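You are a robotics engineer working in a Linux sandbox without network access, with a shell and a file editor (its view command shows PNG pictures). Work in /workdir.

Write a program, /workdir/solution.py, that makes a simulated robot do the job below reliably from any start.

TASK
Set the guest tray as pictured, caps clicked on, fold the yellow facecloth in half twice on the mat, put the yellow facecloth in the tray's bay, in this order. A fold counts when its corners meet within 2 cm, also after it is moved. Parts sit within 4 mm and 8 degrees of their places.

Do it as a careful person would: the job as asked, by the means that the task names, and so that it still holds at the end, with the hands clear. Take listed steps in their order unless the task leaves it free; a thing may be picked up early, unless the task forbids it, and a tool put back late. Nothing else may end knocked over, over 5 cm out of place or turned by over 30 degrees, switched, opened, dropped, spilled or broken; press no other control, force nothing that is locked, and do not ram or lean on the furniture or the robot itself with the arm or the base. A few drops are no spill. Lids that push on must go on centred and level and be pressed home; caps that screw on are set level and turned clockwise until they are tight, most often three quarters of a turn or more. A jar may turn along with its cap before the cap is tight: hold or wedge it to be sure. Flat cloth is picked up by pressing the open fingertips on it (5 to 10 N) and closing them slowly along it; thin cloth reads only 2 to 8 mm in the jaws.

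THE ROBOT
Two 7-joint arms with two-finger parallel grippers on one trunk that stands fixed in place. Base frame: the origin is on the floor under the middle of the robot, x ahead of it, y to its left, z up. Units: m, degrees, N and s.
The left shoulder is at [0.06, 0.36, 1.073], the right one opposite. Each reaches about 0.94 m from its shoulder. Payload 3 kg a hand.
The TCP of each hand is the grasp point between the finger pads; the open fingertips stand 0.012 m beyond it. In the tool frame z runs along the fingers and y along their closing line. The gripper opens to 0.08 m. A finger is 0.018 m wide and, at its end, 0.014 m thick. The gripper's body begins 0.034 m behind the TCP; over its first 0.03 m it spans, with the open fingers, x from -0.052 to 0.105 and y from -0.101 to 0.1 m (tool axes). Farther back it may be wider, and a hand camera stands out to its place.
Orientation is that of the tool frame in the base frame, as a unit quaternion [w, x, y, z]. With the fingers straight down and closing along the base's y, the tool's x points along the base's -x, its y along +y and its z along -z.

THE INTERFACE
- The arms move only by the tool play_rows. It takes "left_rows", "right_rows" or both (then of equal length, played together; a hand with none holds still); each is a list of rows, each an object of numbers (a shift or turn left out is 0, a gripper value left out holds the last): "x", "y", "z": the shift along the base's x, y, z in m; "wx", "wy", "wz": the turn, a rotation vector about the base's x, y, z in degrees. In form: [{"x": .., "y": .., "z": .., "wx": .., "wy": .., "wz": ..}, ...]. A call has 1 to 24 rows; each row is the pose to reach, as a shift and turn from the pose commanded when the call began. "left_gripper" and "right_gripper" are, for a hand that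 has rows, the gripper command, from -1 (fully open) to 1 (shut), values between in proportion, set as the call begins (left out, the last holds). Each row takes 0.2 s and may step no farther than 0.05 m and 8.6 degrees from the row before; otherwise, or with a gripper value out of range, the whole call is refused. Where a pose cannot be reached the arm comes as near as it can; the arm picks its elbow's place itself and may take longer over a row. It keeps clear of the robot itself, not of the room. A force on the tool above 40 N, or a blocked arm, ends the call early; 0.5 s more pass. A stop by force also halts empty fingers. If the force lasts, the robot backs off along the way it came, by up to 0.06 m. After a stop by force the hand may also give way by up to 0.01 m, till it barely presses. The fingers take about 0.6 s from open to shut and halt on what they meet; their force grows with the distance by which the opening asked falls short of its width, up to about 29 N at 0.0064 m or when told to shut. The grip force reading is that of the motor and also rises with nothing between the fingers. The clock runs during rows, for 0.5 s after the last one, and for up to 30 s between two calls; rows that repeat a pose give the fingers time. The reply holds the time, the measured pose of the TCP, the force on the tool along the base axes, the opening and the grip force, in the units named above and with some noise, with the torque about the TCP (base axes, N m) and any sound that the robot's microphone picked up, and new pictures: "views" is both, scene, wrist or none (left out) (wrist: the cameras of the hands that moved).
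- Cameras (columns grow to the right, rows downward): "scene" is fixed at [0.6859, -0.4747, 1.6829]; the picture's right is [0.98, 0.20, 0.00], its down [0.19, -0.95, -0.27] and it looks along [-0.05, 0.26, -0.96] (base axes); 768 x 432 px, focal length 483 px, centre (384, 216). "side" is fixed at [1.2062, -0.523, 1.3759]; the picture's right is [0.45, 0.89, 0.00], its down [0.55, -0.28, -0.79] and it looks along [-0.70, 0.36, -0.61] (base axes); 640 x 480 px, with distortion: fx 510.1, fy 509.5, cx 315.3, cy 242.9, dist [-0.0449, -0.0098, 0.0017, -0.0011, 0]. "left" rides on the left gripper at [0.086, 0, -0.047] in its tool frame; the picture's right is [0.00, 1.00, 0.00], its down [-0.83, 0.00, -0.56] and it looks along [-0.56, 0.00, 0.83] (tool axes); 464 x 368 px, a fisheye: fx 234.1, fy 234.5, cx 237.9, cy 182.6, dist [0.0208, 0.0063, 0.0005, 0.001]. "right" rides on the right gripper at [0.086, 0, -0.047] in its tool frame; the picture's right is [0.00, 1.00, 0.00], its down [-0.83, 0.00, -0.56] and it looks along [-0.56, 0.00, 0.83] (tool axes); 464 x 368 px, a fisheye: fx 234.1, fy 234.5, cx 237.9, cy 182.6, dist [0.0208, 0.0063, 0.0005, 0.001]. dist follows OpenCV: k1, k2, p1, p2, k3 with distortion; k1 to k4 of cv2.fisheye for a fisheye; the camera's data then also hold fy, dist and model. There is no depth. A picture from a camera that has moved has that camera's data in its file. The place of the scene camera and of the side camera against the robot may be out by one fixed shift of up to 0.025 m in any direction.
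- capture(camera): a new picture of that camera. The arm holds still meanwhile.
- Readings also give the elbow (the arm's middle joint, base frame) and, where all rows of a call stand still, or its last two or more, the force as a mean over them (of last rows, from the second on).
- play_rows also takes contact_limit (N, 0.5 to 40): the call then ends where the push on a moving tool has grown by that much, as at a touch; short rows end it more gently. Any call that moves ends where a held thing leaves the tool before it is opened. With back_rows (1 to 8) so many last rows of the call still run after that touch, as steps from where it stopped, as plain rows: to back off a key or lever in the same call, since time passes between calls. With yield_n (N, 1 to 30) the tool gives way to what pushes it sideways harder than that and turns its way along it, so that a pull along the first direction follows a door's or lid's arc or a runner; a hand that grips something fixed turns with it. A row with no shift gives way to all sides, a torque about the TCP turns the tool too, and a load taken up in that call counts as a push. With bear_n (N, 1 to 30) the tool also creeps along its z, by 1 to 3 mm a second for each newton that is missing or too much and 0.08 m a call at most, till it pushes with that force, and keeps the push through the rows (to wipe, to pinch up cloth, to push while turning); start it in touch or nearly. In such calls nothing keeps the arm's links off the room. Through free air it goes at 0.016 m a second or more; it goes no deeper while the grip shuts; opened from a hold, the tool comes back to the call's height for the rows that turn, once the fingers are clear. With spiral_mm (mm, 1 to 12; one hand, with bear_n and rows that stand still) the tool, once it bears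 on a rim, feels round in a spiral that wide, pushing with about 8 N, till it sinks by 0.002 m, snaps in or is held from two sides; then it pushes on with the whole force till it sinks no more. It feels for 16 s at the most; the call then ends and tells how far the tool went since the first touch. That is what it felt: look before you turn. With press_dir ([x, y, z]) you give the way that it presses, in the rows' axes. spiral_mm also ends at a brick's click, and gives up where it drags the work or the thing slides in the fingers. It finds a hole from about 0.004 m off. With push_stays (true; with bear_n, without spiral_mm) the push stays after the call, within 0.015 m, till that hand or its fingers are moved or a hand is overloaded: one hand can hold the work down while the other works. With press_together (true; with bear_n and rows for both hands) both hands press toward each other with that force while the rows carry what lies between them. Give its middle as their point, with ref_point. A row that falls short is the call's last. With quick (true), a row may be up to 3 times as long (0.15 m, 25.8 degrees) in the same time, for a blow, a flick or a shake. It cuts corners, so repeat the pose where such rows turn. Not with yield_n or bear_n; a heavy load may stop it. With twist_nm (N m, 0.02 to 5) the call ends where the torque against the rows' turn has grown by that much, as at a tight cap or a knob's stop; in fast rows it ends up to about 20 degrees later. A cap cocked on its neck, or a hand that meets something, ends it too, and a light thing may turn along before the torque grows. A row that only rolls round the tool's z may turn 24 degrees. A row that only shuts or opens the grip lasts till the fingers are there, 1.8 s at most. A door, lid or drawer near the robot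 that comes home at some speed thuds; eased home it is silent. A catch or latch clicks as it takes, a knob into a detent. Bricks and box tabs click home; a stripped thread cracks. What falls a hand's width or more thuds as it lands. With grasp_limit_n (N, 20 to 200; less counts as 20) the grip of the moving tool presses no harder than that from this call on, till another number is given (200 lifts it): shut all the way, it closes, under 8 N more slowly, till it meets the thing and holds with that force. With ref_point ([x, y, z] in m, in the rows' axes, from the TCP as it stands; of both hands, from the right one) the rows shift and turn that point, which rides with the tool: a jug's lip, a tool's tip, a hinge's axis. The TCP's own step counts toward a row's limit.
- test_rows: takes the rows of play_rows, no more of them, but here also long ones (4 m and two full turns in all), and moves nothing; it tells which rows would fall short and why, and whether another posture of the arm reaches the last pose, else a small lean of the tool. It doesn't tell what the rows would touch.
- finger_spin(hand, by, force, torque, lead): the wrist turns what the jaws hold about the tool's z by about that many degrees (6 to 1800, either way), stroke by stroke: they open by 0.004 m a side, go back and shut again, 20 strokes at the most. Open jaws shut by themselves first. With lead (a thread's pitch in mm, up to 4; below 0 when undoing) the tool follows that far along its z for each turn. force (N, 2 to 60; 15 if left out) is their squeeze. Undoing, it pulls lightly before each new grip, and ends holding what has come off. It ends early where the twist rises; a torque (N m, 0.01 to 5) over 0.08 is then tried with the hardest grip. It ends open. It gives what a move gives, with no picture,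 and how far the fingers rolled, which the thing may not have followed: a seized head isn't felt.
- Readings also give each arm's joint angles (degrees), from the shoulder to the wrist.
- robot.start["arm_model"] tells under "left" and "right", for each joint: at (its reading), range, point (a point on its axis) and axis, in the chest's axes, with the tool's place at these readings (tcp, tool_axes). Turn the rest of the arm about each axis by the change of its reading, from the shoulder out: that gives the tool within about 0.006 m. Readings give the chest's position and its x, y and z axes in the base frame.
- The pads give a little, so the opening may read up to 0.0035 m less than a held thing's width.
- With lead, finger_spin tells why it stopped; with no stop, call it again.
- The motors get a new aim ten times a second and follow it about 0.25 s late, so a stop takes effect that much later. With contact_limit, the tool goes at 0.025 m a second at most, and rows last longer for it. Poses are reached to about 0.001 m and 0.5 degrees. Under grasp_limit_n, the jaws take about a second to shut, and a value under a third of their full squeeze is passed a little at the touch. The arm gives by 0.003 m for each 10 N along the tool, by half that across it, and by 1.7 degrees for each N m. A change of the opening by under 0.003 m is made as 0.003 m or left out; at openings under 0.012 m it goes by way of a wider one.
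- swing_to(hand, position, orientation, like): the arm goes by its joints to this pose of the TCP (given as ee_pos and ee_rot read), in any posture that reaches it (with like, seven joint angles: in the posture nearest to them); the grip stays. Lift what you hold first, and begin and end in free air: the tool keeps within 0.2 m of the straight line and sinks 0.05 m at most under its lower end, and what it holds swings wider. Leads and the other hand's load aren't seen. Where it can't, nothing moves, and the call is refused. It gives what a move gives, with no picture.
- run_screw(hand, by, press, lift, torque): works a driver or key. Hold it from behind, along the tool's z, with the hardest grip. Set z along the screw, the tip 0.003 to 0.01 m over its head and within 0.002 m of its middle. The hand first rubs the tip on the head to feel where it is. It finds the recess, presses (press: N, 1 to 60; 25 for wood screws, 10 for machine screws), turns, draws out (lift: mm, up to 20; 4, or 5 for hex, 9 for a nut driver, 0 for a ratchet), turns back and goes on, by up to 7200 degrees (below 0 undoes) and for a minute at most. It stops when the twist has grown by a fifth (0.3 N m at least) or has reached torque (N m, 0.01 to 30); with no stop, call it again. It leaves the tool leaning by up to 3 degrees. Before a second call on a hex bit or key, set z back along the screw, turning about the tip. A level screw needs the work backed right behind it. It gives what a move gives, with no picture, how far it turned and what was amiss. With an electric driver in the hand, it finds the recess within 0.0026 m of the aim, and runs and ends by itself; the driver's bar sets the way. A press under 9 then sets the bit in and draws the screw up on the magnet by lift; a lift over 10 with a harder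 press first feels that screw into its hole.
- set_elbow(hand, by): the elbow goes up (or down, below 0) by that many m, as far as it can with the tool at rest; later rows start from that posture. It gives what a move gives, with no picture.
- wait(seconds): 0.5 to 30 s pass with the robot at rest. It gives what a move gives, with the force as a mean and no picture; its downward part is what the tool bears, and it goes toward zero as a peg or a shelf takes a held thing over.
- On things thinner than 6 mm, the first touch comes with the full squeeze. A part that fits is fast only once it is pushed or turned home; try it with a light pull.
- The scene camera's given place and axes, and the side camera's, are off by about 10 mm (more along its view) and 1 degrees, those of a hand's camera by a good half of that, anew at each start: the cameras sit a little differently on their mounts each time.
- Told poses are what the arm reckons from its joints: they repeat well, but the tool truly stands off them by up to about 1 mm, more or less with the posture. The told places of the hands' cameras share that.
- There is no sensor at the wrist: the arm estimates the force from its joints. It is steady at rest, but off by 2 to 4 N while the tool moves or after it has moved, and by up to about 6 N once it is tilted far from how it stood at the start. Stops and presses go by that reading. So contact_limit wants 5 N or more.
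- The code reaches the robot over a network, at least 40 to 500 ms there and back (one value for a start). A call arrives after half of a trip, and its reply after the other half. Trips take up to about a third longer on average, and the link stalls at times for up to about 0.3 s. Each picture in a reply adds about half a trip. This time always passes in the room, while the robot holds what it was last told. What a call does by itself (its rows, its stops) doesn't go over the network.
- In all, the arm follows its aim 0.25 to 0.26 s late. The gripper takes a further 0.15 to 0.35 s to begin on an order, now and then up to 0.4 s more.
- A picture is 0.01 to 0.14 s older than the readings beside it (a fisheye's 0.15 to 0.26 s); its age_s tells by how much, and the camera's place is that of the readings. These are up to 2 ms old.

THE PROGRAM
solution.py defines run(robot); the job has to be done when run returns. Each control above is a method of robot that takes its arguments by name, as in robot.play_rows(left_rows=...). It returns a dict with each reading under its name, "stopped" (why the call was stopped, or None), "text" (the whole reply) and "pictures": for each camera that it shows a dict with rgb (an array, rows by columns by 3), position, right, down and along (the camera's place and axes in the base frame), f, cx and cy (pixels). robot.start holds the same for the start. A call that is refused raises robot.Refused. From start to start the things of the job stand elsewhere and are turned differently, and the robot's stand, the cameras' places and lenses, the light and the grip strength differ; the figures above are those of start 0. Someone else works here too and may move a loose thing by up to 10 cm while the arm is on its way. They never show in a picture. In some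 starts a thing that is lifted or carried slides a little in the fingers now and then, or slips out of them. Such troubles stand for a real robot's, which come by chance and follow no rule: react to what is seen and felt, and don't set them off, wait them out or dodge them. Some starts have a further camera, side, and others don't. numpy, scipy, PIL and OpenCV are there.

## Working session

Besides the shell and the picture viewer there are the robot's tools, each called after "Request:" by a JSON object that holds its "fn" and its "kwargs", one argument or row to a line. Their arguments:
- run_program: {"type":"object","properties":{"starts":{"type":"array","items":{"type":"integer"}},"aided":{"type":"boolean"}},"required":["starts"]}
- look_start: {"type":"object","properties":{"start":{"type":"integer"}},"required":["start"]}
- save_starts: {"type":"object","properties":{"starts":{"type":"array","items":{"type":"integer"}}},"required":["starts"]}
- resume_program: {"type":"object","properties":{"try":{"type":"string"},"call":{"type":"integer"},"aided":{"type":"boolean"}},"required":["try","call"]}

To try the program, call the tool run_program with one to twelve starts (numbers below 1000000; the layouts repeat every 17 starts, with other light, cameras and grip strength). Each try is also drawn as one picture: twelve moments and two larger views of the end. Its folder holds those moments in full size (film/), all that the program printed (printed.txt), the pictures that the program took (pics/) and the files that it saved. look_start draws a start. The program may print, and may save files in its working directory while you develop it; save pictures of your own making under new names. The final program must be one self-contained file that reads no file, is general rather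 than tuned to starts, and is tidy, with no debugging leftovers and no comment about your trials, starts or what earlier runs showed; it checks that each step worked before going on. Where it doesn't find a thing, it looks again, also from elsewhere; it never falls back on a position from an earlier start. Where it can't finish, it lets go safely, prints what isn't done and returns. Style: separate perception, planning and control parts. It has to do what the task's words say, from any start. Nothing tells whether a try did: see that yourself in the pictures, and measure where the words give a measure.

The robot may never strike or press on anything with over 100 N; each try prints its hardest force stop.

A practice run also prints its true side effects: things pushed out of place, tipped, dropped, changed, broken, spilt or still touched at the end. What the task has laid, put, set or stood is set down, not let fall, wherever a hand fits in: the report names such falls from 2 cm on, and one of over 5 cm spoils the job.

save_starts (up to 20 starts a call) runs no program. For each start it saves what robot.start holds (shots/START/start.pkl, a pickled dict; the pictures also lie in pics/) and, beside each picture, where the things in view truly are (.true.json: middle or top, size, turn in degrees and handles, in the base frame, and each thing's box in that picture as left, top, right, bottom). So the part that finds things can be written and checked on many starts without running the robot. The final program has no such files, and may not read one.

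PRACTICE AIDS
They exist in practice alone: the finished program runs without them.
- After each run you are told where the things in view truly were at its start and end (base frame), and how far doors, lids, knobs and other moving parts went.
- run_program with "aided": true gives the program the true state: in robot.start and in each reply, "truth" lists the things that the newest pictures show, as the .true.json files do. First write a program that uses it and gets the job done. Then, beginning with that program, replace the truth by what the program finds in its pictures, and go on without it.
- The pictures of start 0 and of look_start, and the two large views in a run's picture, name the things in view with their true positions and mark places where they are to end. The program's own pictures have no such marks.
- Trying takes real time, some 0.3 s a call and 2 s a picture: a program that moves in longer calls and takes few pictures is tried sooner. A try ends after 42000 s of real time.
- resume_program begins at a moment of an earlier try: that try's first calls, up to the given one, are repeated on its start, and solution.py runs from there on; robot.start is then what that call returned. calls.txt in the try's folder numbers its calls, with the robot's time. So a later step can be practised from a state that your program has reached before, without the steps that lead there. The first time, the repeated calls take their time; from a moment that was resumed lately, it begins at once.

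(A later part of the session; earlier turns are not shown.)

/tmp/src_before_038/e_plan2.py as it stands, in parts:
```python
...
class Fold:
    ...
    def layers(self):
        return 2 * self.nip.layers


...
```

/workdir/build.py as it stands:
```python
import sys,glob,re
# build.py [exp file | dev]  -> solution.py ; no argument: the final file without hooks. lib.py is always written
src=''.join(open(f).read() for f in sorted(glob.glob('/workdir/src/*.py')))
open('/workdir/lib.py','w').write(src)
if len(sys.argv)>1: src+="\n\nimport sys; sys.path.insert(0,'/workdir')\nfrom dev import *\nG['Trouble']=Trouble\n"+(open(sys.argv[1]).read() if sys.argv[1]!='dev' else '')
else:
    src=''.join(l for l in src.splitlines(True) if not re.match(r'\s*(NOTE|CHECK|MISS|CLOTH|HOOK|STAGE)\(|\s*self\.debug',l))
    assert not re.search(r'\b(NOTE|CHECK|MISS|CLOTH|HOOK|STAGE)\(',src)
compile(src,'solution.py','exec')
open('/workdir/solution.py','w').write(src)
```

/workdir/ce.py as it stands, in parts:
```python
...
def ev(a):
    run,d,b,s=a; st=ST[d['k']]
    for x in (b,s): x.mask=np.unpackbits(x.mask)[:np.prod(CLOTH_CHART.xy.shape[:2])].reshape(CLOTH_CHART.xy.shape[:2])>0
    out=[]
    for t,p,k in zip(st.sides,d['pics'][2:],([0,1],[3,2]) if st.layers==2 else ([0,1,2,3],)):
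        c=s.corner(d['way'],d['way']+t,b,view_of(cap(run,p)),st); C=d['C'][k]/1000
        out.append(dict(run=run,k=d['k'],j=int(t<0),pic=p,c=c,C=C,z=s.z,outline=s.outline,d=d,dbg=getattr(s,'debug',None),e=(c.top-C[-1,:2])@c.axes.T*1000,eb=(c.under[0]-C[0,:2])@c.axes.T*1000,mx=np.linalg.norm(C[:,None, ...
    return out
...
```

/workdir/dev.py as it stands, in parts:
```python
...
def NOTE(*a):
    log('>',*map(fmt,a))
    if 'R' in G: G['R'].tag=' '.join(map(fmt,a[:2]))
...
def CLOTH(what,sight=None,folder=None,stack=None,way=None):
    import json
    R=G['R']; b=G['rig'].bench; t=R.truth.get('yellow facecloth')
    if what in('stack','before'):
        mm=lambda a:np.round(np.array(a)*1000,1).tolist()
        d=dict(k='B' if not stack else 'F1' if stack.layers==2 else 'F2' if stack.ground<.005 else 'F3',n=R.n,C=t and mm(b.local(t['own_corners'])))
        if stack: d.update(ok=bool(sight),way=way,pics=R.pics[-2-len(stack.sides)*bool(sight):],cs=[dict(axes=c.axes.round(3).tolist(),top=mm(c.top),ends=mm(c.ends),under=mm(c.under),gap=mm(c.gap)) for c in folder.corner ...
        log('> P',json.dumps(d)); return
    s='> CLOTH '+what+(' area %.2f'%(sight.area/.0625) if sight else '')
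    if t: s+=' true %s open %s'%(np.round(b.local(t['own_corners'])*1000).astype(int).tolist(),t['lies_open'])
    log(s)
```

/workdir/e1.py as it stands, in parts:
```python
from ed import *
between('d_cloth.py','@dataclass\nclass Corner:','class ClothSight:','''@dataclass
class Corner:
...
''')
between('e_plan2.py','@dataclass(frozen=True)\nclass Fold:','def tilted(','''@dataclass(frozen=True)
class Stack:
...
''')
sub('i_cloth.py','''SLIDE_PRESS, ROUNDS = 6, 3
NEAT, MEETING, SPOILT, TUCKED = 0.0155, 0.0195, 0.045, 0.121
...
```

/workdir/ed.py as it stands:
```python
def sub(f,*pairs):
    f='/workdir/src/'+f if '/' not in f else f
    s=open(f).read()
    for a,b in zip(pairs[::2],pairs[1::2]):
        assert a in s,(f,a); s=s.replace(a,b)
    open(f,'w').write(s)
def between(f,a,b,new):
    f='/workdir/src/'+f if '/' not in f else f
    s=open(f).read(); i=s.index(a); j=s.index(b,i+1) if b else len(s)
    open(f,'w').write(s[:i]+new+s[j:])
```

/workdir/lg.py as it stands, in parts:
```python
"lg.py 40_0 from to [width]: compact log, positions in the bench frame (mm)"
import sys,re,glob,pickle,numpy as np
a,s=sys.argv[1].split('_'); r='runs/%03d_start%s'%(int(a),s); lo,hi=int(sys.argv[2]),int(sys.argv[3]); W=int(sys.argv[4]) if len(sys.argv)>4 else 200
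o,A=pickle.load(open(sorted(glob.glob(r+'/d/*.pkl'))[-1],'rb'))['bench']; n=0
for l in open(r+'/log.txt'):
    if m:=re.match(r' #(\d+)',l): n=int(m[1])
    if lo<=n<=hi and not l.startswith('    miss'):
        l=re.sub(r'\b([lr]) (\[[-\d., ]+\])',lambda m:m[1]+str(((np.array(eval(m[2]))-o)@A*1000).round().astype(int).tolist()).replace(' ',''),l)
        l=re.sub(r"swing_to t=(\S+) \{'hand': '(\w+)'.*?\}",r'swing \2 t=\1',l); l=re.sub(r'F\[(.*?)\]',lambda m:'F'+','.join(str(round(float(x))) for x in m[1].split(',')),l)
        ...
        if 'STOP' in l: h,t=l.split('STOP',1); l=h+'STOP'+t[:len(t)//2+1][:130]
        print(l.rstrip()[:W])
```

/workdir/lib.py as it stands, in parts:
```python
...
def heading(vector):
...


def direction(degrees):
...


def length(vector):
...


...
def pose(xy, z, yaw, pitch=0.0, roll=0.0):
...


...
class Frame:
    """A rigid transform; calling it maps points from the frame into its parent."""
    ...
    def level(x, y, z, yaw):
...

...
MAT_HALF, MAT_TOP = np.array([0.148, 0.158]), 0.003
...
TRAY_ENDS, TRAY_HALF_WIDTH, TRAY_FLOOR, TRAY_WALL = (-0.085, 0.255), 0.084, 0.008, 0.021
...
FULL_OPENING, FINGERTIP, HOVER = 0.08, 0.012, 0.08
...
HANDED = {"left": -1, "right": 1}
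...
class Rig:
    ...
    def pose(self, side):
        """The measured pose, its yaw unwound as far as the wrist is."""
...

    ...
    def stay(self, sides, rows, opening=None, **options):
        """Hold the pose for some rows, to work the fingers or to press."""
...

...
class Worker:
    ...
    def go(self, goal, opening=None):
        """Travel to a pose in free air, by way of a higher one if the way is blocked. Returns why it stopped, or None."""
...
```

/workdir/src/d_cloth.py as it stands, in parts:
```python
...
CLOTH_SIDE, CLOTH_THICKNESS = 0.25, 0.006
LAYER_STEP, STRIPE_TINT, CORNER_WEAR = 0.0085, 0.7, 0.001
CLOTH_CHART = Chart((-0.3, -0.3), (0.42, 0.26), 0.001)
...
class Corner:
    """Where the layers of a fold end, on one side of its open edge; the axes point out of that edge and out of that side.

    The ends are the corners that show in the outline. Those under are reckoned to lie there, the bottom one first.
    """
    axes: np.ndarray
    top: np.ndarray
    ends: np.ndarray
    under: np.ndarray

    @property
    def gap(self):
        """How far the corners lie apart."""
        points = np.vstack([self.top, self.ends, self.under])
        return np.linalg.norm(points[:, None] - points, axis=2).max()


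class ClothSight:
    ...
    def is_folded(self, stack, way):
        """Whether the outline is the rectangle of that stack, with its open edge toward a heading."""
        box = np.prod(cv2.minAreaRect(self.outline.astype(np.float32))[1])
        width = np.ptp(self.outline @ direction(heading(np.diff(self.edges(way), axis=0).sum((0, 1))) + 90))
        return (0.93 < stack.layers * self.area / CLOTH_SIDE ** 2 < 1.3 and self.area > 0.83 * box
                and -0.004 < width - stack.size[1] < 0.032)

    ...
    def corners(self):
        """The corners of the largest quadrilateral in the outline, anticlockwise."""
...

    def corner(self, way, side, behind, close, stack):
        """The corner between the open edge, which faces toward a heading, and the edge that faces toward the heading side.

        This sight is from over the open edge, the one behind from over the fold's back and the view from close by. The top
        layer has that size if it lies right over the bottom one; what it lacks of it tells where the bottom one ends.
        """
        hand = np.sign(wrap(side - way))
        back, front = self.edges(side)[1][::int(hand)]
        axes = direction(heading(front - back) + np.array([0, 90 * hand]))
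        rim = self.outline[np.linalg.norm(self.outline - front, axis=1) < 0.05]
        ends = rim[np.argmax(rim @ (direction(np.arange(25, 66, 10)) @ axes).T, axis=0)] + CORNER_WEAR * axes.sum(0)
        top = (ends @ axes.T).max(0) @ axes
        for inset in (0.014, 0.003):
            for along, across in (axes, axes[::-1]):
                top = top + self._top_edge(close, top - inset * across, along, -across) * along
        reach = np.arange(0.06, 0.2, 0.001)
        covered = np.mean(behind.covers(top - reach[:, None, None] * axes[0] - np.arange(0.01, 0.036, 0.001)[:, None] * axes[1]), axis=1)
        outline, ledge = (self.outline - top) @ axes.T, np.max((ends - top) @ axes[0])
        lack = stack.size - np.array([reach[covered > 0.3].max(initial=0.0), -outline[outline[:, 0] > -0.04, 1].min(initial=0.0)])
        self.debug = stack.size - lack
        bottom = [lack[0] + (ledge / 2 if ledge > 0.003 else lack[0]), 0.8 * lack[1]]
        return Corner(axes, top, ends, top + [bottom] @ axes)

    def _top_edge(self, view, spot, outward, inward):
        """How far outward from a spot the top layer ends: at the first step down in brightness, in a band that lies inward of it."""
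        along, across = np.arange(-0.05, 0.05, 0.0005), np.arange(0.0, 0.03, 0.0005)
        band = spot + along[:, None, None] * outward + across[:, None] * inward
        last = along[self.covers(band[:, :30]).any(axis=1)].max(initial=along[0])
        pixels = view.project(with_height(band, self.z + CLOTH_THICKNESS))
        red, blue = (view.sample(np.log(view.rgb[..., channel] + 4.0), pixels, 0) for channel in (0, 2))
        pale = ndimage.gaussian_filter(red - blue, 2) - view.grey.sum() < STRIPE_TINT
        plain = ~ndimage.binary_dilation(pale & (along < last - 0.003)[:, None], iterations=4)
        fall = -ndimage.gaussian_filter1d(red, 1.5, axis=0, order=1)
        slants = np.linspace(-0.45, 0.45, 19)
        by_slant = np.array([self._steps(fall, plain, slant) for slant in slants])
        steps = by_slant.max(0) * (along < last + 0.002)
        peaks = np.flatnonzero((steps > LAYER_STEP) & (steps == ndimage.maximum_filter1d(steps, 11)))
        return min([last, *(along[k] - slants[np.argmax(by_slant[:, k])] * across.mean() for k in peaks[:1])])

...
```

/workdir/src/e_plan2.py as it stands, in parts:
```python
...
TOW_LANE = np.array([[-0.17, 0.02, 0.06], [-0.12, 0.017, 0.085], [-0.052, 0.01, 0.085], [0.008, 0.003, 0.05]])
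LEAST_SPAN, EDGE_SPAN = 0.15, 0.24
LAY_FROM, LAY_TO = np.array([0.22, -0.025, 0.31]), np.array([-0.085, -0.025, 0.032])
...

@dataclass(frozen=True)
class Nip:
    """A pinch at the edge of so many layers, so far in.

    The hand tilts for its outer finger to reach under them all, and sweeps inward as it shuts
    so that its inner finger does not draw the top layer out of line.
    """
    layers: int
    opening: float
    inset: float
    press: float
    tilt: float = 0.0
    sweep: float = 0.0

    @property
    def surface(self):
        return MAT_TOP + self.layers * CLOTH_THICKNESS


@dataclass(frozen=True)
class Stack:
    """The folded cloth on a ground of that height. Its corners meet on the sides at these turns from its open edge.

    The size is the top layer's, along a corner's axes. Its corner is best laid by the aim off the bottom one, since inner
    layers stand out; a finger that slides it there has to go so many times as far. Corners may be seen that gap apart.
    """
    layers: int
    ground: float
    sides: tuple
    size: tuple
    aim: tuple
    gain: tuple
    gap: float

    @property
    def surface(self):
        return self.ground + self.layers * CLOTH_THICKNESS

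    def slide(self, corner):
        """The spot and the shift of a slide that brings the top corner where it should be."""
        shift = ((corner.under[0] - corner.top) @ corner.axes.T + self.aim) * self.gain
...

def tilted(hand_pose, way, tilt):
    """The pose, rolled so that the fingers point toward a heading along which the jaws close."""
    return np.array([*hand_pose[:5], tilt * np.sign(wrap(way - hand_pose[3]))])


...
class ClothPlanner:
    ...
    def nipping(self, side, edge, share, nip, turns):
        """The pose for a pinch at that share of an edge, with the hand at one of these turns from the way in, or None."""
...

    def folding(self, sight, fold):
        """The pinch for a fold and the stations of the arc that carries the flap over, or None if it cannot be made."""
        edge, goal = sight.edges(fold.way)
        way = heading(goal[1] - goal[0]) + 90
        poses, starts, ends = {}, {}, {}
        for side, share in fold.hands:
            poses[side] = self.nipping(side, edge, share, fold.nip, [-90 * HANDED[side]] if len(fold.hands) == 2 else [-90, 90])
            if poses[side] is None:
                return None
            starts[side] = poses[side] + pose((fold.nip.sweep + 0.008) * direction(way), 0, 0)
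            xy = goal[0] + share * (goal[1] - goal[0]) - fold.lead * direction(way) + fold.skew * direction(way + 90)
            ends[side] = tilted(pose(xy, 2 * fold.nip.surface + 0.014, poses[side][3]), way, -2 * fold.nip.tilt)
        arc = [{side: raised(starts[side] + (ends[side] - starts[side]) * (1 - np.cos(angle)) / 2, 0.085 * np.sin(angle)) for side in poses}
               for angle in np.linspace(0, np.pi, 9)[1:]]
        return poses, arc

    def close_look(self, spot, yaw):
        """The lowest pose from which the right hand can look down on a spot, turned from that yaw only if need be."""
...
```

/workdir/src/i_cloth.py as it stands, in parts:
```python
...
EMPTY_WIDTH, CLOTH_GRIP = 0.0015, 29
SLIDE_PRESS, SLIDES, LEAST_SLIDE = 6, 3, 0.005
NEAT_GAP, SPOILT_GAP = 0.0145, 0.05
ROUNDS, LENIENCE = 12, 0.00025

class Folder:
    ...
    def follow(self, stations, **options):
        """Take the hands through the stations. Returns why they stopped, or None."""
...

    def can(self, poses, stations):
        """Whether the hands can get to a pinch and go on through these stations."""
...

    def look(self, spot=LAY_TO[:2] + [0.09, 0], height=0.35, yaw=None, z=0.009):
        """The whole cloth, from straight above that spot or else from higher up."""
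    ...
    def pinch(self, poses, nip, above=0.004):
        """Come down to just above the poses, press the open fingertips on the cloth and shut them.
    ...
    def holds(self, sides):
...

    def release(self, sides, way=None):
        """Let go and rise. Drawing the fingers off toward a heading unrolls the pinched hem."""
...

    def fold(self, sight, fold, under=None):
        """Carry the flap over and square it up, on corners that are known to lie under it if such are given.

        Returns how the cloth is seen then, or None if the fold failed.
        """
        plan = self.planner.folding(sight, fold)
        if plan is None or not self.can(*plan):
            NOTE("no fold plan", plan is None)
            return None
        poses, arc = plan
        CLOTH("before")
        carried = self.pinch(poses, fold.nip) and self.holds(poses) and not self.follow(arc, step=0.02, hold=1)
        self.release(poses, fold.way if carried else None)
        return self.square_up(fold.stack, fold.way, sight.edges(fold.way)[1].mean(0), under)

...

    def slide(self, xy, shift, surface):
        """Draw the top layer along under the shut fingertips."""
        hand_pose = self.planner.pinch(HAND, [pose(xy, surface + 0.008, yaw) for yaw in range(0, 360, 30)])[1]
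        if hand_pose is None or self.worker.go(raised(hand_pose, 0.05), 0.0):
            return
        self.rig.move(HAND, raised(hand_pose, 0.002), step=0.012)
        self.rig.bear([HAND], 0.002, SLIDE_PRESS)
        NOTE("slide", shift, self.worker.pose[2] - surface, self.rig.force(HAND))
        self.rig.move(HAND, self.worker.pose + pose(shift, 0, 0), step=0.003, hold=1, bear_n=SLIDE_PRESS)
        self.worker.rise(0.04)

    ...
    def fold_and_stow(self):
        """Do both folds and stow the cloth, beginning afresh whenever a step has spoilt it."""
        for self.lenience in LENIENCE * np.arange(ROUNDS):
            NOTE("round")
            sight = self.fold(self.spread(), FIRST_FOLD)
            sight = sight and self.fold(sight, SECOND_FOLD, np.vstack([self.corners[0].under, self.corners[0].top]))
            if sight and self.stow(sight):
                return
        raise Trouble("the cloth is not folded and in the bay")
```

```bash
cd /workdir && cat > e2.py <<'E'
from ed import *
sub('d_cloth.py','LAYER_STEP, STRIPE_TINT, CORNER_WEAR = 0.0085, 0.7, 0.001','LAYER_STEP, STRIPE_TINT, CORNER_WEAR = 0.0095, 0.7, (0.0025, 0.001)',
'''    @property
    def gap(self):''','''    @property
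    def stacked(self):
        return np.vstack([self.under, self.top])

    @property
    def gap(self):''','np.vstack([self.top, self.ends, self.under])','np.vstack([self.stacked, self.ends])',
'CORNER_WEAR * axes.sum(0)','CORNER_WEAR @ axes')
between('d_cloth.py','    def corner(self','        rim = ','''    def corner(self, way, meeting, behind, close):
        """The corner at that end of the open edge, which faces toward a heading.

        This sight is from over the open edge, the one behind from over the fold's back and the view from close by.
        What the top layer lacks of its size tells where the bottom one ends.
        """
        back, front = self.edges(way + meeting.turn)[1][::np.sign(meeting.turn)]
        axes = direction(heading(front - back) + np.array([0, meeting.turn]))
''')
between('d_cloth.py','        outline, ledge = ','    def _top_edge','''        outline = (self.outline - top) @ axes.T
        size = np.array([reach[covered > 0.3].max(initial=0.0), -outline[outline[:, 0] > -0.04, 1].min(initial=0.0)])
        self.debug = size
        bottom = np.minimum(1.35 * (meeting.size - size), np.max((ends - top) @ axes.T, axis=0))
        return Corner(axes, top, ends, top + [bottom] @ axes)

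''')
between('e_plan2.py','@dataclass(frozen=True)\nclass Stack:','def tilted(','''@dataclass(frozen=True)
class Meeting:
    """A place where corners meet: on the side at that turn from a fold's open edge.

    Along the corner's axes, the top layer has that size when it lies right over the bottom one.
    It is best laid by the aim off that, since inner layers stand out and later steps shift the layers.
    """
    turn: int
    size: tuple
    aim: tuple


@dataclass(frozen=True)
class Stack:
    """The folded cloth on a ground of that height. A finger that slides its top has to go so many times as far as that should.

    Corners up to the neat gap apart are left alone, up to the fair one they will do, and from the spoilt one on no slide helps.
    """
    layers: int
    ground: float
    meetings: tuple
    gain: tuple
    neat: float
    fair: float
    spoilt: float

    @property
    def surface(self):
        return self.ground + self.layers * CLOTH_THICKNESS

    def slides(self, corners):
        """The spot and the shift of each slide that it takes to bring the top corners where they should be."""
        for meeting, corner in zip(self.meetings, corners):
            shift = ((corner.under[0] - corner.top) @ corner.axes.T + meeting.aim) * self.gain
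            if corner.gap > self.neat and length(shift) > LEAST_SLIDE:
                yield corner.top - [0.03 + np.clip(-shift[0], 0, 0.025), 0.035] @ corner.axes, shift @ corner.axes


@dataclass(frozen=True)
class Fold:
    """A fold in half: the flap travels toward a heading. Each hand is given with the share of the edge that it pinches and its lead.

    It stops short of the other edge by that lead, since the pinched hem unrolls when it is let go.
    The skew lays the flap to the left: the next fold pushes its inner layer out the other way.
    """
    way: float
    hands: tuple
    nip: Nip
    skew: float
    stack: Stack


ONE_LAYER = Nip(1, 0.044, 0.016, 8)
BUNCH = Nip(2, 0.06, 0.0, 10)
TWO_LAYERS = Nip(2, 0.054, 0.016, 12, 9, 0.027)
FOUR_LAYERS = Nip(4, 0.076, 0.027, 12, 10, 0.016)
HALVED = Stack(2, MAT_TOP, (Meeting(90, (0.1265, 0.256), (-0.002, 0)), Meeting(-90, (0.122, 0.268), (0.004, 0))),
               gain=(1.25, 0), neat=0, fair=0.019, spoilt=0.05)
QUARTERED = Stack(4, MAT_TOP, (Meeting(-90, (0.123, 0.13), (-0.002, -0.002)),),
                  gain=(1.1, 1.1), neat=0.016, fair=0.018, spoilt=0.03)
STOWED = Stack(4, TRAY_FLOOR, (Meeting(-90, (0.123, 0.131), (-0.004, -0.001)),),
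               gain=(1.35, 1.2), neat=0.0155, fair=0.0165, spoilt=0.026)
FIRST_FOLD = Fold(180, (("right", 0.085, 0.056), ("left", 0.915, 0.062)), ONE_LAYER, 0.009, HALVED)
SECOND_FOLD = Fold(-90, (("right", 0.52, 0.04),), TWO_LAYERS, 0.0, QUARTERED)


''')
sub('e_plan2.py','LEAST_SPAN, EDGE_SPAN = 0.15, 0.24','LEAST_SPAN, EDGE_SPAN, LEAST_SLIDE = 0.15, 0.24, 0.007')
between('e_plan2.py','    def folding(self','        arc = [','''    def folding(self, sight, fold, corners=None):
        """The pinch for a fold and the stations of the arc that carries the flap over, or None if it cannot be made.

        Each hand goes by the corner next to it and the one that this has to meet: those given, or else those in the outline.
        """
        edges = sight.edges(fold.way)
        poses, starts, ends = {}, {}, {}
        for side, share, lead in fold.hands:
            poses[side] = self.nipping(side, edges[0], share, fold.nip, [-90 * HANDED[side]] if len(fold.hands) == 2 else [-90, 90])
            if poses[side] is None:
                return None
            corner, goal = corners or edges[:, round(share)]
            way = heading(goal - corner)
            starts[side] = poses[side] + pose((fold.nip.sweep + 0.008) * direction(way), 0, 0)
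            aside = (starts[side][:2] - corner) @ direction(way + 90) + fold.skew
            xy = Frame.level(*goal, 0, way)([-lead, aside, 0])
            ends[side] = tilted(pose(xy, 2 * fold.nip.surface + 0.014, poses[side][3]), way, -2 * fold.nip.tilt)
''')
sub('i_cloth.py','''SLIDE_PRESS, SLIDES, LEAST_SLIDE = 6, 3, 0.005
NEAT_GAP, SPOILT_GAP = 0.0145, 0.05
''','''SLIDE_PRESS, SLIDES = 6, 2
''','SECOND_FOLD, np.vstack([self.corners[0].under, self.corners[0].top]))','SECOND_FOLD, [corner.stacked for corner in self.corners[::-1]])')
between('i_cloth.py','    def fold(self','    def slide(','''    def fold(self, sight, fold, piles=()):
        """Carry the flap over and square it up. The piles are an earlier fold's corners: those that travel and those that stay.

        Returns how the cloth is seen then, or None if the fold failed.
        """
        plan = self.planner.folding(sight, fold, [pile.mean(0) for pile in piles])
        if plan is None or not self.can(*plan):
            NOTE("no fold plan", plan is None)
            return None
        poses, arc = plan
        CLOTH("before")
        carried = self.pinch(poses, fold.nip) and self.holds(poses) and not self.follow(arc, step=0.02, hold=1)
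        self.release(poses, fold.way if carried else None)
        return self.square_up(fold.stack, fold.way, sight.edges(fold.way)[1].mean(0), *piles[1:])

    def inspect(self, stack, way, edge):
        """Find the corners of the stack. Returns how it is seen, or None if the cloth is not folded so."""
        z = (stack.ground + 2 * stack.surface) / 3
        edge = edge + 0.035 * np.mean([direction(way + meeting.turn) for meeting in stack.meetings], axis=0)
        NOTE("inspect", stack.layers)
        behind, sight = (self.look(edge + ahead * direction(way), 0.27, way + 180, z) for ahead in (-0.12, 0.012))
        if not sight.is_folded(stack, way):
            return None
        self.corners = []
        for meeting in stack.meetings:
            spot = sight.edges(way)[1][int(meeting.turn < 0)] + 0.028 * direction(way + meeting.turn / 2)
            self.worker.go(self.planner.close_look(spot, way + 180), FULL_OPENING)
            self.corners.append(sight.corner(way, meeting, behind, self.worker.look()))
        return sight

    def square_up(self, stack, way, edge, under=None):
        """Slide the top layer until the corners meet. The open edge lies about there, facing toward a heading.

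        The two lowest corners may be known to lie under it. Returns how the cloth is seen then, or None if sliding does not help.
        """
        for slides_left in range(SLIDES, -1, -1):
            sight = self.inspect(stack, way, edge)
            if sight and under is not None:
                self.corners[0].under = under
            CLOTH("stack", sight, self, stack, way)
            if not sight or (gap := max(corner.gap for corner in self.corners)) > stack.spoilt:
                return None
            slides = list(stack.slides(self.corners))
            if not slides or not slides_left:
                return sight if gap < stack.fair + self.lenience else None
            for spot, shift in slides:
                self.slide(spot, shift, stack.surface)
                if under is not None:
                    under = under + np.outer(DRAWN_ALONG, shift)

''')
sub('i_cloth.py','SLIDE_PRESS, SLIDES = 6, 2','SLIDE_PRESS, SLIDES, DRAWN_ALONG = 6, 2, (0.05, 0.5)')
sub('d_cloth.py','-0.004 < width - stack.size[1] < 0.032','-0.007 < width - 2 * CLOTH_SIDE / stack.layers < 0.034')
E
python e2.py; sed -i 's/len(stack.sides)/len(stack.meetings)/' dev.py; sed -i 's/for t,p,k in zip(st.sides/for m,p,k in zip(st.meetings/; s/c=s.corner(d\[.way.\],d\[.way.\]+t,b,view_of(cap(run,p)),st)/t=m.turn; c=s.corner(d["way"],m,b,view_of(cap(run,p)))/' ce.py; python build.py dev; for t in .0095 .012; do ./py ce.py 42 LAYER_STEP=$t; done
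```

```text
F1 0 99 top(.1mm) med -28,16 mad 28,18 out5 6,1 | bottom med -12,-11 mad 32,18 out5 13,1 | gap med 41 mad 36 out5 11
F1 1 99 top(.1mm) med -17,6 mad 19,18 out5 4,2 | bottom med 5,-14 mad 49,13 out5 27,5 | gap med -13 mad 26 out5 10
F2 1 130 top(.1mm) med 0,-8 mad 15,17 out5 8,0 | bottom med -12,-22 mad 42,48 out5 26,33 | gap med 2 mad 25 out5 20
F3 1 64 top(.1mm) med -7,-8 mad 12,13 out5 0,0 | bottom med -6,-56 mad 37,51 out5 11,14 | gap med 7 mad 24 out5 12
F1 0 99 top(.1mm) med -9,16 mad 32,19 out5 9,1 | bottom med -13,-11 mad 30,17 out5 13,1 | gap med 40 mad 36 out5 10
F1 1 99 top(.1mm) med -13,8 mad 18,19 out5 5,3 | bottom med 2,-14 mad 44,13 out5 27,5 | gap med -12 mad 25 out5 12
F2 1 130 top(.1mm) med 0,-5 mad 15,17 out5 8,3 | bottom med -10,-22 mad 42,47 out5 25,32 | gap med 2 mad 27 out5 19
F3 1 64 top(.1mm) med -7,-6 mad 13,15 out5 0,0 | bottom med -6,-60 mad 37,55 out5 10,14 | gap med 7 mad 27 out5 12
```

```bash
cd /workdir && sed -n 150,390p src/e_plan.py
```

```text
# may lean as it puts it down, and from what tilt the part comes to stand by itself.
RIGHTING = {BOTTLE: ((0.055, 0.035, 0.018), -80, 10), POT: ((0.036, 0.016), -62, 28), CAP: ((0.0085,), -52, 38), LID: ((0.011,), -75, 45)}


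def upright_grasps(shape):
    """Grasps from straight above, as (spot, height, yaw, width, margins of the opening, fitting)."""
    height = GRIP_HEIGHT[shape]
    if shape.is_round:
        return [((0, 0), height, yaw, 2 * shape.radius, (0.022, 0.012), True) for yaw in range(0, 360, 15)]
    long, short = shape.half
    grasps = []
    for turn in (0, 180):
        grasps.append(((0, 0), height, 90 + turn, 2 * long, (0.016, 0.009), True))
        grasps.append(((0, 0), height, turn, 2 * short, (0.022, 0.009), True))
        grasps.append(((0, 0), 0.0155, 90 + turn, 2 * long, (0.016, 0.009), False))
        for x in (0.0, 0.012 - long, long - 0.012):
            grasps.append(((x, 0), 0.0155, turn, 2 * short, (0.022, 0.009), False))
            if shape.hollow:
                grasps += [((0.75 * x, side * (short - 0.0015)), 0.0215, turn, 0.003, (0.014, 0.009), False) for side in (-1, 1)]
    return grasps


def righting_grasps(shape):
    """Grasps of a round part that lies on its side or its head: to stand it up, or else to lay it down in a handier way."""
    heights, steepest, settles = RIGHTING[shape]
    pitches, grasps = (-165, -150, -130, -105, -90, -80, -70, -57, 70, 90), []
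    for height, pitch, yaw, short, margin in product(heights, pitches, range(0, 360, 20), (0.004, 0.008, 0.014), (0.026, 0.012)):
        stands = -pitch <= settles - steepest and pitch < 0 and height == heights[0]
        end_pitch = max(pitch if stands else pitch - 90 * np.sign(pitch), steepest)
        spot = Frame.of_hand(pose((0, 0), shape.height - height if pitch < -120 else height, yaw, pitch))([0, 0, -short])
        cost = (3 + abs(pitch + 65) / 10 if stands else 11) + 200 * short - 40 * margin
        grasps.append(Grasp(pose(spot, spot[2], yaw, pitch), 2 * shape.radius + margin, 2 * shape.radius, False, cost, 0.0, end_pitch))
    return grasps


def grasps_of(shape):
    """All grasps of a shape: also leaning ones, which reach farther, and skewed ones, which turn it as they shut."""
    grasps = righting_grasps(shape) if shape.is_round else []
    for spot, height, yaw, width, margins, fitting in upright_grasps(shape):
        for pitch in (0, -15, -25, -35, -45, 15):
            leaning = pose(spot, height, yaw, pitch)
            leaning = raised(leaning, max(0.0015 - hand_corners(leaning, 0)[0, :, 2].min(), 0))
            if hand_corners(leaning, 0)[3, :, 2].min() < 0.004:
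                continue
            cost = abs(pitch) / 15 + 40 * length(spot) + 0.3 * (fitting and not shape.is_round)
            grasps += [Grasp(leaning, min(width + margin, 0.08), width, fitting and not pitch, cost + 0.7 * k)
                       for k, margin in enumerate(margins)]
            if shape is REST and pitch < 0:
                grasps += [Grasp(leaning, min(width + 0.03, 0.08), width, False, cost + 3, skew) for skew in (-18, 18)]
    return grasps


GRASPS = {shape: grasps_of(shape) for shape in GRIP_HEIGHT}


@dataclass
class Move:
    """Take a part with a grasp and put it at a frame: into its place, or aside."""
    part: Part
    grasp: Grasp
    goal: Frame
    final: bool


class Planner:
    """Chooses grasps, places to put things and routes for one arm."""

    def __init__(self, scene, arm):
        self.scene, self.arm = scene, arm
        self.misses = Counter()

    def strain(self, hand_pose, opening, points, least=0.0015):
        """The cost of a hand pose: higher when it is tight or stretched, infinite when it will not do."""
        hand_pose = self.arm.wound(hand_pose)
        if hand_pose is None or not CRAMPED_STRETCH - 0.02 < (stretch := self.arm.stretch(hand_pose)) < FULL_STRETCH:
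            return np.inf
        gap = clearance(self.arm, hand_pose, opening, points)
        if gap < least:
            return np.inf
        turn = abs(hand_pose[3] - self.arm.outward(hand_pose) - WORKING_TURN)
        return 200 * max(0.009 - gap, 0) + 400 * max(stretch - EASY_STRETCH, 0) + turn / 150

    def _over_ground(self, hand_pose, opening):
        corners = hand_corners(hand_pose, opening).reshape(-1, 3)
        return (corners[:, 2] - self.scene.support(corners[:, :2])).min()

    def _best_goal(self, grasp, goals, points, least):
        costs = [self.strain(grasp.on(goal, shut=True), grasp.width + 0.007, points, least) for goal in goals]
        return min(costs), goals[int(np.argmin(costs))]

    def _picks(self, part, grasps, points):
        """The grasps that can be made where the part stands, the easiest first: with a free view of it, and not missed before."""
        frame, picks = self.scene.frames()[part], []
        for grasp in grasps:
            lean = 180 - (frame @ Frame.of_hand(grasp.pose)).tilt
            if lean > 48 or self._over_ground(hand_pose := grasp.on(frame), grasp.opening) < 0.0003:
                continue
            if np.isfinite(cost := grasp.cost + self.strain(hand_pose, grasp.opening, points)):
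                camera = Frame.of_hand(raised(hand_pose, HOVER))(CAMERA_IN_HAND)
                hidden = distance_to_segment(points, frame([0, 0, part.shape.height]), camera).min() < 0.012
                picks.append((cost + 2 * hidden + abs(hand_pose[5]) / 12 + 3 * self.misses[part, grasp], grasp))
        return sorted(picks, key=lambda pick: pick[0])

    def _placing(self, part, grasp):
        """The cost of putting a part into its place with a grasp, and the easiest frame for that."""
        place = self.scene.place_of(part)
        goals = [place @ Frame.level(0, 0, 0, yaw) for yaw in (range(0, 360, 15) if part.shape.is_round else (0, 180))]
        return self._best_goal(grasp, goals, obstacles(self.scene, [part, part.base]), -0.001)

    def into_place(self, part):
        """Moves that take the part straight to its place, the easiest first."""
        moves = []
        for cost, grasp in self._picks(part, [grasp for grasp in GRASPS[part.shape] if grasp.fitting], obstacles(self.scene, [part]))[:6]:
            extra, goal = self._placing(part, grasp)
            if np.isfinite(extra):
                moves.append((cost + extra, Move(part, grasp, goal, True)))
        return [move for _, move in sorted(moves, key=lambda entry: entry[0])]

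    def toward_place(self, part):
        """Moves that take the part to its place, or else to a spot where it can be held fit for that, or else make room for it."""
        return self.into_place(part) or self.aside(part) or self.unblock(part)

    def free_spots(self, part, near, keep_out):
        """Spots on the table or in the tray's bay with room all round, the nearest first."""
        points = np.vstack([obstacles(self.scene, [part])[len(BOARD):], self.scene.cloth])[::3, :2]
        on_table = Chart((0.2, TABLE_FRONT + 0.07), (0.5, 0.1), 0.02).xy.reshape(-1, 2)
        in_bay = self.scene.tray(with_height(Chart((-0.04, -0.04), (0.05, 0.05), 0.04).xy.reshape(-1, 2), 0))[:, :2]
        spots = [xy for xy in [*on_table[~self.scene.over_tray(on_table, 0.03)], *in_bay]
                 if not keep_out(xy) and self.arm.stretch(pose(xy, 0.02, 0)) < EASY_STRETCH - 0.04]
        room = [np.linalg.norm(points - xy, axis=1).min() - part.shape.radius for xy in spots]
        costs = [length(xy - near) + 6 * max(0.055 - gap, 0) + 0.2 * self.scene.over_tray(xy) for xy, gap in zip(spots, room)]
        return [spots[k] for k in np.argsort(costs) if room[k] > 0.012]

    def _rests(self, part, grasp, frame, xy):
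        """Frames in which a part that is taken from that frame may be put down on a spot."""
        ground = self.scene.support(xy)
        if grasp.end_pitch is None:
            yaws = frame.yaw + np.array([0, -30, 30, -90, 90]) if part.shape.is_round else wrap(np.array([0, 90]), frame.yaw, 180)
            return [Frame.level(*xy, ground, yaw) for yaw in yaws]
        rests = []
        for turn in (175, 195, 150, 125, 100):
            hand_pose = pose(xy, 0, self.arm.outward(xy) + turn, grasp.end_pitch)
            lowest = min((Frame.of_hand(hand_pose) @ grasp.held())(part.shape.skin)[:, 2].min(),
                         hand_corners(hand_pose, grasp.opening)[..., 2].min() - 0.005)
            rests.append(Frame.of_hand(raised(hand_pose, ground - lowest)) @ grasp.held())
        return rests

    def resting(self, part, grasp, frame, keep_out=lambda xy: False):
        """The move that puts a held part from that frame on a free spot where it can be gripped fit for its place, or None."""
        points = obstacles(self.scene, [part])
        fitting = [other for other in GRASPS[part.shape] if other.fitting and (part.shape.is_round or np.isfinite(self._placing(part, other)[0]))]
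        for xy in self.free_spots(part, frame.xy, keep_out)[::2]:
            cost, goal = self._best_goal(grasp, self._rests(part, grasp, frame, xy), points, 0.004)
            upright = Frame.level(*xy, self.scene.support(xy), goal.yaw)
            if np.isfinite(cost) and any(self.strain(other.on(upright), other.opening, points, 0.006) < 2 for other in fitting):
                return Move(part, grasp, goal, False)
        return None

    def aside(self, part, keep_out=lambda xy: False):
        """Moves that put the part on a free spot in easy reach."""
        picks = self._picks(part, GRASPS[part.shape], obstacles(self.scene, [part]))[:4]
        return [move for _, grasp in picks if (move := self.resting(part, grasp, self.scene.frames()[part], keep_out))]

    def unblock(self, part):
        """Moves that put aside another part which is in the way of taking this one."""
        laden = [other.base for other in self.scene.placed]
        others = {other: frame(other.shape.skin) for other, frame in self.scene.frames().items()
                  if other is not part and (other in self.scene.loose or (other.shape is BOTTLE and other not in laden))}
        choices = []
        for cost, grasp in self._picks(part, GRASPS[part.shape], obstacles(self.scene, [part, *others]))[:40]:
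            hand_pose = grasp.on(self.scene.loose[part])
            blockers = [other for other, skin in others.items() if clearance(self.arm, hand_pose, grasp.opening, skin) < 0.002]
            choices.append((cost + 4 * len(blockers), blockers))
        near = self.scene.loose[part].xy
        for _, blockers in sorted(choices, key=lambda choice: choice[0]):
            for other in blockers:
                if moves := self.aside(other, lambda xy: length(xy - near) < 0.16 or (abs(xy[1] - near[1]) < 0.09 and near[0] > 0.3)):
                    return moves
        return []

    def route(self, start, goal, opening, load=None):
        """A way up, across and down. With a load (part, frame in the tool) it goes round things and stays as low as it can."""
        points = np.vstack([obstacles(self.scene), self.scene.cloth])
        corners = [start, self._detour(start, goal, points, load[0].shape.radius), goal] if load else [start, goal]
        way = [start] + [step for a, b in zip(corners, corners[1:]) for step in line(a, b, 2 * steps_between(a, b, 0.024 if load else 0.036))]
        lowest = min(start[2], goal[2], 0.02) if load else max(start[2], goal[2])
        heights = [next((z for z in np.arange(lowest, 0.5, 0.006) if self._passes(at_height(step, z), opening, points, load)), 0.5)
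                   for step in way]
        heights[0], heights[-1] = max(heights[0], min(start[2], goal[2])), max(heights[-1], goal[2])
        heights = ndimage.maximum_filter1d(heights, 5 if load else 2 * len(way))
        route = [at_height(step, z) for step, z in zip(way[::2], heights[::2])]
        route[:1] = line(start, route[0], steps_between(start, route[0], 0.024)) * bool(abs(heights[0] - start[2]) > 0.001)
        return [self.arm.within_reach(step) for step in route] + [goal] * bool(heights[-1] > goal[2])

    def _detour(self, start, goal, points, radius):
        """The pose by which a load of that radius passes over the least."""
        chart = Chart((-0.2, -0.25), (0.7, 0.25), 0.005)
        cells = np.round((points[:, :2] - chart.low) / chart.cell).astype(int).clip(0, np.array(chart.xy.shape[1::-1]) - 1)
        heights = np.zeros(chart.xy.shape[:2], np.float32)
        np.maximum.at(heights, (cells[:, 1], cells[:, 0]), points[:, 2])
        heights = cv2.dilate(heights, disc(round((radius + 0.01) / chart.cell)))
        spots = np.vstack([(start + goal)[:2] / 2, Chart((0.0, -0.12), (0.5, 0.13), 0.02).xy.reshape(-1, 2)])
        reach = max(length((end - [*self.arm.shoulder, 0, 0, 0])[:2]) for end in (start, goal))
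        spots = spots[np.linalg.norm(spots - self.arm.shoulder[:2], axis=1) <= max(reach, 0.72)]
        costs, legs = 0, []
        for end in (start[:2], goal[:2]):
            legs.append(np.linalg.norm(spots - end, axis=1) + 1e-6)
            cells = (np.linspace(end, spots, 40) - chart.low) / chart.cell
            costs += legs[-1] * (0.02 + ndimage.map_coordinates(heights, cells.T[::-1], order=0).mean(axis=1))
        best = np.argmin(costs)
        between = start + (goal - start) * legs[0][best] / (legs[0][best] + legs[1][best])
        return np.array([*spots[best], *between[2:]])

    def _passes(self, hand_pose, opening, points, load):
        hand_pose = self.arm.within_reach(hand_pose)
        if load:
            skin = (Frame.of_hand(hand_pose) @ load[1])(load[0].shape.skin)
            middle = skin[:, :2].mean(0)
            near = np.linalg.norm(points[:, :2] - middle, axis=1) < np.linalg.norm(skin[:, :2] - middle, axis=1).max() + 0.008
            below = points[near, 2].max(initial=float(self.scene.support(middle)))
            if skin[:, 2].min() < below + 0.014 or self._over_ground(hand_pose, opening) < 0.01:
                return False
        return clearance(self.arm, hand_pose, opening, points) > 0.004

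    def parking(self, cloth):
        """Where to take a heap with that footprint, and where to leave it clear of the tray's lane."""
        middle = cloth.mean(0)
        yaw = wrap(heading(np.linalg.svd(cloth - middle, full_matrices=False)[2][0]), 0, 180)
        local = Frame.level(*middle, 0, yaw).local(np.column_stack([cloth, 0 * cloth[:, 0]]))
        waist = np.array([0, np.median(local[np.abs(local[:, 0]) < 0.02, 1]), 0])
        parts = np.array([frame.xy for frame in self.scene.loose.values()] + [[1.0, 0.0]])

        def cost(goal):
            xy = goal(local - waist)[:, :2]
            crowding = max(0.05 - np.linalg.norm(xy[:, None] - parts, axis=2).min(), 0)
            return (3 * max(xy[:, 1].max() - LANE_EDGE + 0.02, 0) + 3 * crowding + max(TABLE_FRONT - xy[:, 1].min(), 0)
                    + max(TABLE_END - xy[:, 0].min(), 0) + 0.1 * length(goal.xy - [-0.02, -0.1]))

        goals = [Frame.level(x, y, 0, turn) for x in np.arange(-0.08, 0.01, 0.01) for y in np.arange(-0.14, -0.07, 0.01)
                 for turn in range(-20, 21, 5)]
        return Frame.level(*middle, 0, yaw) @ Frame.level(*waist, 0), min(goals, key=cost)
```

```bash
cd /workdir && python lg.py 42_52 84 91 210; grep -A1 " #88 " runs/042_start52/log.txt | cut -c150-420; for n in 205 222; do python lg.py 42_52 $n $n 170; done; python ts.py 42 | cut -c1-330 | grep -v "start5[26]"; python lg.py 42_56 196 232 150 | grep -v "capture\|^> seek"
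```

```text
 #84 capture right move pink bottle
> CHECK seen pink bottle err mm [-0.3 -0.5 -0. ] yaw -3.9 tilt est 0.0 true 0
 #85 n=5 t=201.4 {contact_limit: 10} r[302,-53,54] F1,1,0 w52.1 g0
 #86 n=5 t=203.5 {right: 1.0} r[302,-53,55] F1,0,0 w29.8 g37
 #87 n=1 t=204.5  r[302,-53,55] F1,0,0 w29.8 g37
 #88 n=16 t=207.2  r[188,60,92] F1,1,0 w0.0 g27 STOP row 9 (right hand): the held thing left the tool;
> dropped pink bottle
 #89 n=5 t=209.5 {right: 0.075} r[188,60,92] F0,0,0 w36.9 g0
 #90 n=3 t=210.9  r[188,60,137] F2,1,-1 w36.9 g0
 #91 n=17 t=215.2 {right: -1.0} r[169,53,213] F1,1,0 w80.0 g0
ded pose is now the measured one stopped in row 9 (right hand): the held thing left the tool; the commanded pose is now the measured one

 #205 n=16 t=470.5  r[194,-80,44] F0,0,1 w21.4 g0 STOP row 4 (right hand): the held thing left the tool;
> dropped soap dish
 #222 n=15 t=509.9  r[122,-34,61] F2,1,1 w36.3 g0 STOP row 9 (right hand): the held thing left the tool;
> dropped soap dish
start51  tB:17s1 pB:17s1 cB:18s1(58%,1.1) oB:1 tC:2p-8 pC:2 cC:2 oC:3 pot~ dish~ dish{stay 31%,2.1}:2 rest~ rest:10 soap:1(95%,1.9) pot:10s1 lid:1(30%,1.0){tray 54%}(93%,3.4)
start54  tB:0 pB:0 cB:1 oB:1 tC:2 pC:2 cC:2 oC:2 dish:6s0 rest~ rest:15s9(98%,2.4) soap:1(95%,0.9) pot<tumbled cotton pot 0.7200 [ 0.394 -0.054  0.002] 1> pot<tumbled cotton pot 0.7300 [ 0.394 -0.055  0.001] 1> pot:11s1 lid:1(35%,1.2)(92%,0.6)
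start57  tB:0 pB:1 cB:17s1 oB:2 tC:2 pC<tumbled pink cap 1.0000 [ 0.311 -0.055  0.   ] 3> pC:2 cC:3 oC:2 dish{stay 34%,2.2}:2 rest:10 soap:0(95%,1.8) pot:1 lid:1(51%,1.4)(95%,1.4)
start58  tB:0 pB:19s1 cB~ cB:1 oB:1 tC:12s12:2 pC:2 cC:3 oC:2 pot~ dish~ dish:2 rest~ rest:15s9 soap:1(100%,1.9) pot:1 lid:1(55%,0.6)(100%,2.0)
start59  tB:17s0 pB:0 cB:1 oB:1 tC:2 pC:3 cC[lost#153][DROP#153]<tumbled cream cap 0.8600 [0.149 0.034 0.031] 137> cC~[lost#172][DROP#172]<tumbled cream cap 0.8700 [0.175 0.016 0.03 ] 136> cC~<tumbled cream cap 0.6700 [0.173 0.019 0.028] 120> cC~ cC~<tumbled cream cap 0.7700 [ 0.205 -0.075  0.012] 88> cC~<tumbled cream cap 0.840
start60  tB:17s0 pB:1 cB:1 oB:1 tC:2 pC:2 cC:2 oC:2 dish:2 rest:15s9 soap:0(100%,0.8) pot:0 lid:0(32%,1.7)(92%,2.1)
start61  tB:19s1 pB:1 cB:17s1 oB:1 tC:2 pC:2 cC:2 oC:2 dish{stay 33%,0.4}:6s1 rest:16s9 soap:1(93%,2.6) soap:0(93%,1.0) pot{stay 33%,2.0}:1 lid:1(94%,0.9)
start62  tB:0 pB:1 cB:19s1 oB:1 tC:2 pC:2 cC:2 oC:3 dish{stay 31%,2.4}:1 rest:9 soap:1(93%,1.3) pot{stay 34%,2.6}:9s1 lid:3(38%,1.4)(96%,1.9)
start63  tB:17s0 pB:1 cB:1 oB:1 tC:2 pC:2 cC:2 oC:3 dish{stay 34%,2.9}:2 rest:15s9 soap:1(88%,2.5) soap:0(100%,0.9) pot:10s1 lid:1(37%,2.9)(89%,1.7)
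start64  tB:16s0 pB:0 cB:1 oB:1 tC:2 pC:2 cC:2 oC:2 dish~ dish{stay 31%,2.1}:2 rest~ rest:16s10 soap:0(96%,0.9) pot{stay 28%,2.5}:0 lid:1(49%,2.2)(95%,1.4)
 #196 n=1 t=419.2  r[354,21,55] F1,0,0 w30.0 g38
 #197 n=16 t=423.2  r[81,128,104] F1,1,-1 w30.0 g38
> CHECK held pink bottle err mm [-0.4  1.3 -0.1] yaw -50.1 tilt est 0.7 true 1
> tray stays 0.1540 [-0.0016 -0.0014  0.    ]
 #199 n=20 t=428.3  r[106,141,167] F1,0,0 w30.0 g37
> tray share 0.8669
> CHECK tray  err mm [ 1.1  1.7 -0.6] yaw -0.3 tilt est 0.6 true None
 #201 n=18 t=433.3  r[74,141,105] F3,-1,0 w30.0 g38
> CHECK held pink bottle err mm [-1.3  1.  -0.2] yaw -50.4 tilt est 0.9 true 1
 #202 n=3 t=435.8 {contact_limit: 7} r[73,141,64] F0,1,1 w30.0 g38 STOP row 3 (right hand): force changed by as much as was asked; the commanded pose 
> gap 0.0004
 #203 n=5 t=437.8 {right: 0.075} r[73,141,64] F0,0,1 w37.0 g0
 #204 n=3 t=439.0  r[73,141,109] F1,1,0 w37.0 g0
> inspect pink bottle
 #205 n=17 t=443.0 {right: -1.0} r[101,155,166] F1,0,0 w80.1 g0
> tray share 0.8960
> CHECK tray  err mm [ 0.8  1.9 -0.6] yaw -0.4 tilt est 0.6 true None
> see_placed pink bottle 1.0000 [ 0.0003 -0.0009] 0.0000
> CHECK placed pink bottle err mm [ 0.   0.4 -1.1] yaw -65.4 tilt est 0.6 true 0
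> move cream bottle False [ 0.     0.     0.055 45.     0.     0.   ] 0.0520 [ 0.28  -0.018]
 #207 n=11 t=447.1 {right: -0.3} r[260,-118,135] F2,0,-1 w52.1 g0
> CHECK seen cream bottle err mm [-0.2  0.5 -0. ] yaw 26.1 tilt est 0.0 true 0
 #209 n=5 t=451.2 {contact_limit: 10} r[261,-117,55] F2,0,1 w52.1 g0
 #210 n=5 t=453.2 {right: 1.0} r[261,-117,55] F2,0,0 w30.0 g38
 #211 n=1 t=454.0  r[261,-117,55] F2,0,0 w30.0 g38
 #212 n=8 t=456.3  r[280,-17,77] F0,0,-1 w30.0 g38
 #213 n=2 t=457.9 {contact_limit: 7} r[281,-16,55] F1,2,3 w30.0 g38
 #214 n=5 t=459.6 {right: 0.075} r[280,-18,53] F2,1,1 w37.0 g0
 #215 n=3 t=460.8  r[280,-17,98] F0,1,-1 w37.0 g0
> move cream bottle False [ 0.     0.     0.055 30.     0.     0.   ] 0.0520 [ 0.28  -0.018]
 #216 n=6 t=463.6 {right: -0.3} r[280,-17,135] F1,0,0 w51.8 g0
> CHECK seen cream bottle err mm [-0.  0. -0.] yaw 26.1 tilt est 0.0 true 0
 #218 n=4 t=467.8 {contact_limit: 10} r[281,-16,55] F1,1,1 w51.8 g0
 #219 n=5 t=469.7 {right: 1.0} r[281,-16,55] F1,1,0 w29.4 g38
 #220 n=1 t=470.5  r[281,-16,55] F1,1,0 w29.4 g38
 #221 n=4 t=471.9  r[281,-17,77] F2,0,-1 w29.4 g38
 #222 n=2 t=473.5 {contact_limit: 7} r[281,-16,55] F2,0,3 w29.4 g38
 #223 n=5 t=475.3 {right: 0.075} r[280,-16,53] F1,0,1 w37.5 g0
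 #224 n=3 t=476.4  r[280,-16,99] F0,3,0 w37.5 g0
> move cream bottle False [ 0.     0.     0.055 30.     0.     0.   ] 0.0520 [ 0.28  -0.018]
 #225 n=5 t=479.0 {right: -0.3} r[280,-18,135] F0,0,-1 w52.4 g0
> CHECK seen cream bottle err mm [ 0.2  0.  -0. ] yaw 26.1 tilt est 0.0 true 0
 #227 n=5 t=483.0 {contact_limit: 10} r[281,-17,55] F2,1,2 w52.4 g0
 #228 n=5 t=485.0 {right: 1.0} r[281,-17,55] F2,1,2 w29.4 g38
 #229 n=1 t=485.8  r[281,-17,55] F2,1,1 w29.4 g38
 #230 n=4 t=487.2  r[280,-17,77] F0,1,-3 w29.4 g38
 #231 n=2 t=488.8 {contact_limit: 7} r[281,-17,55] F1,1,4 w29.4 g38
 #232 n=5 t=491.0 {right: 0.075} r[281,-18,55] F2,1,1 w37.5 g0
```

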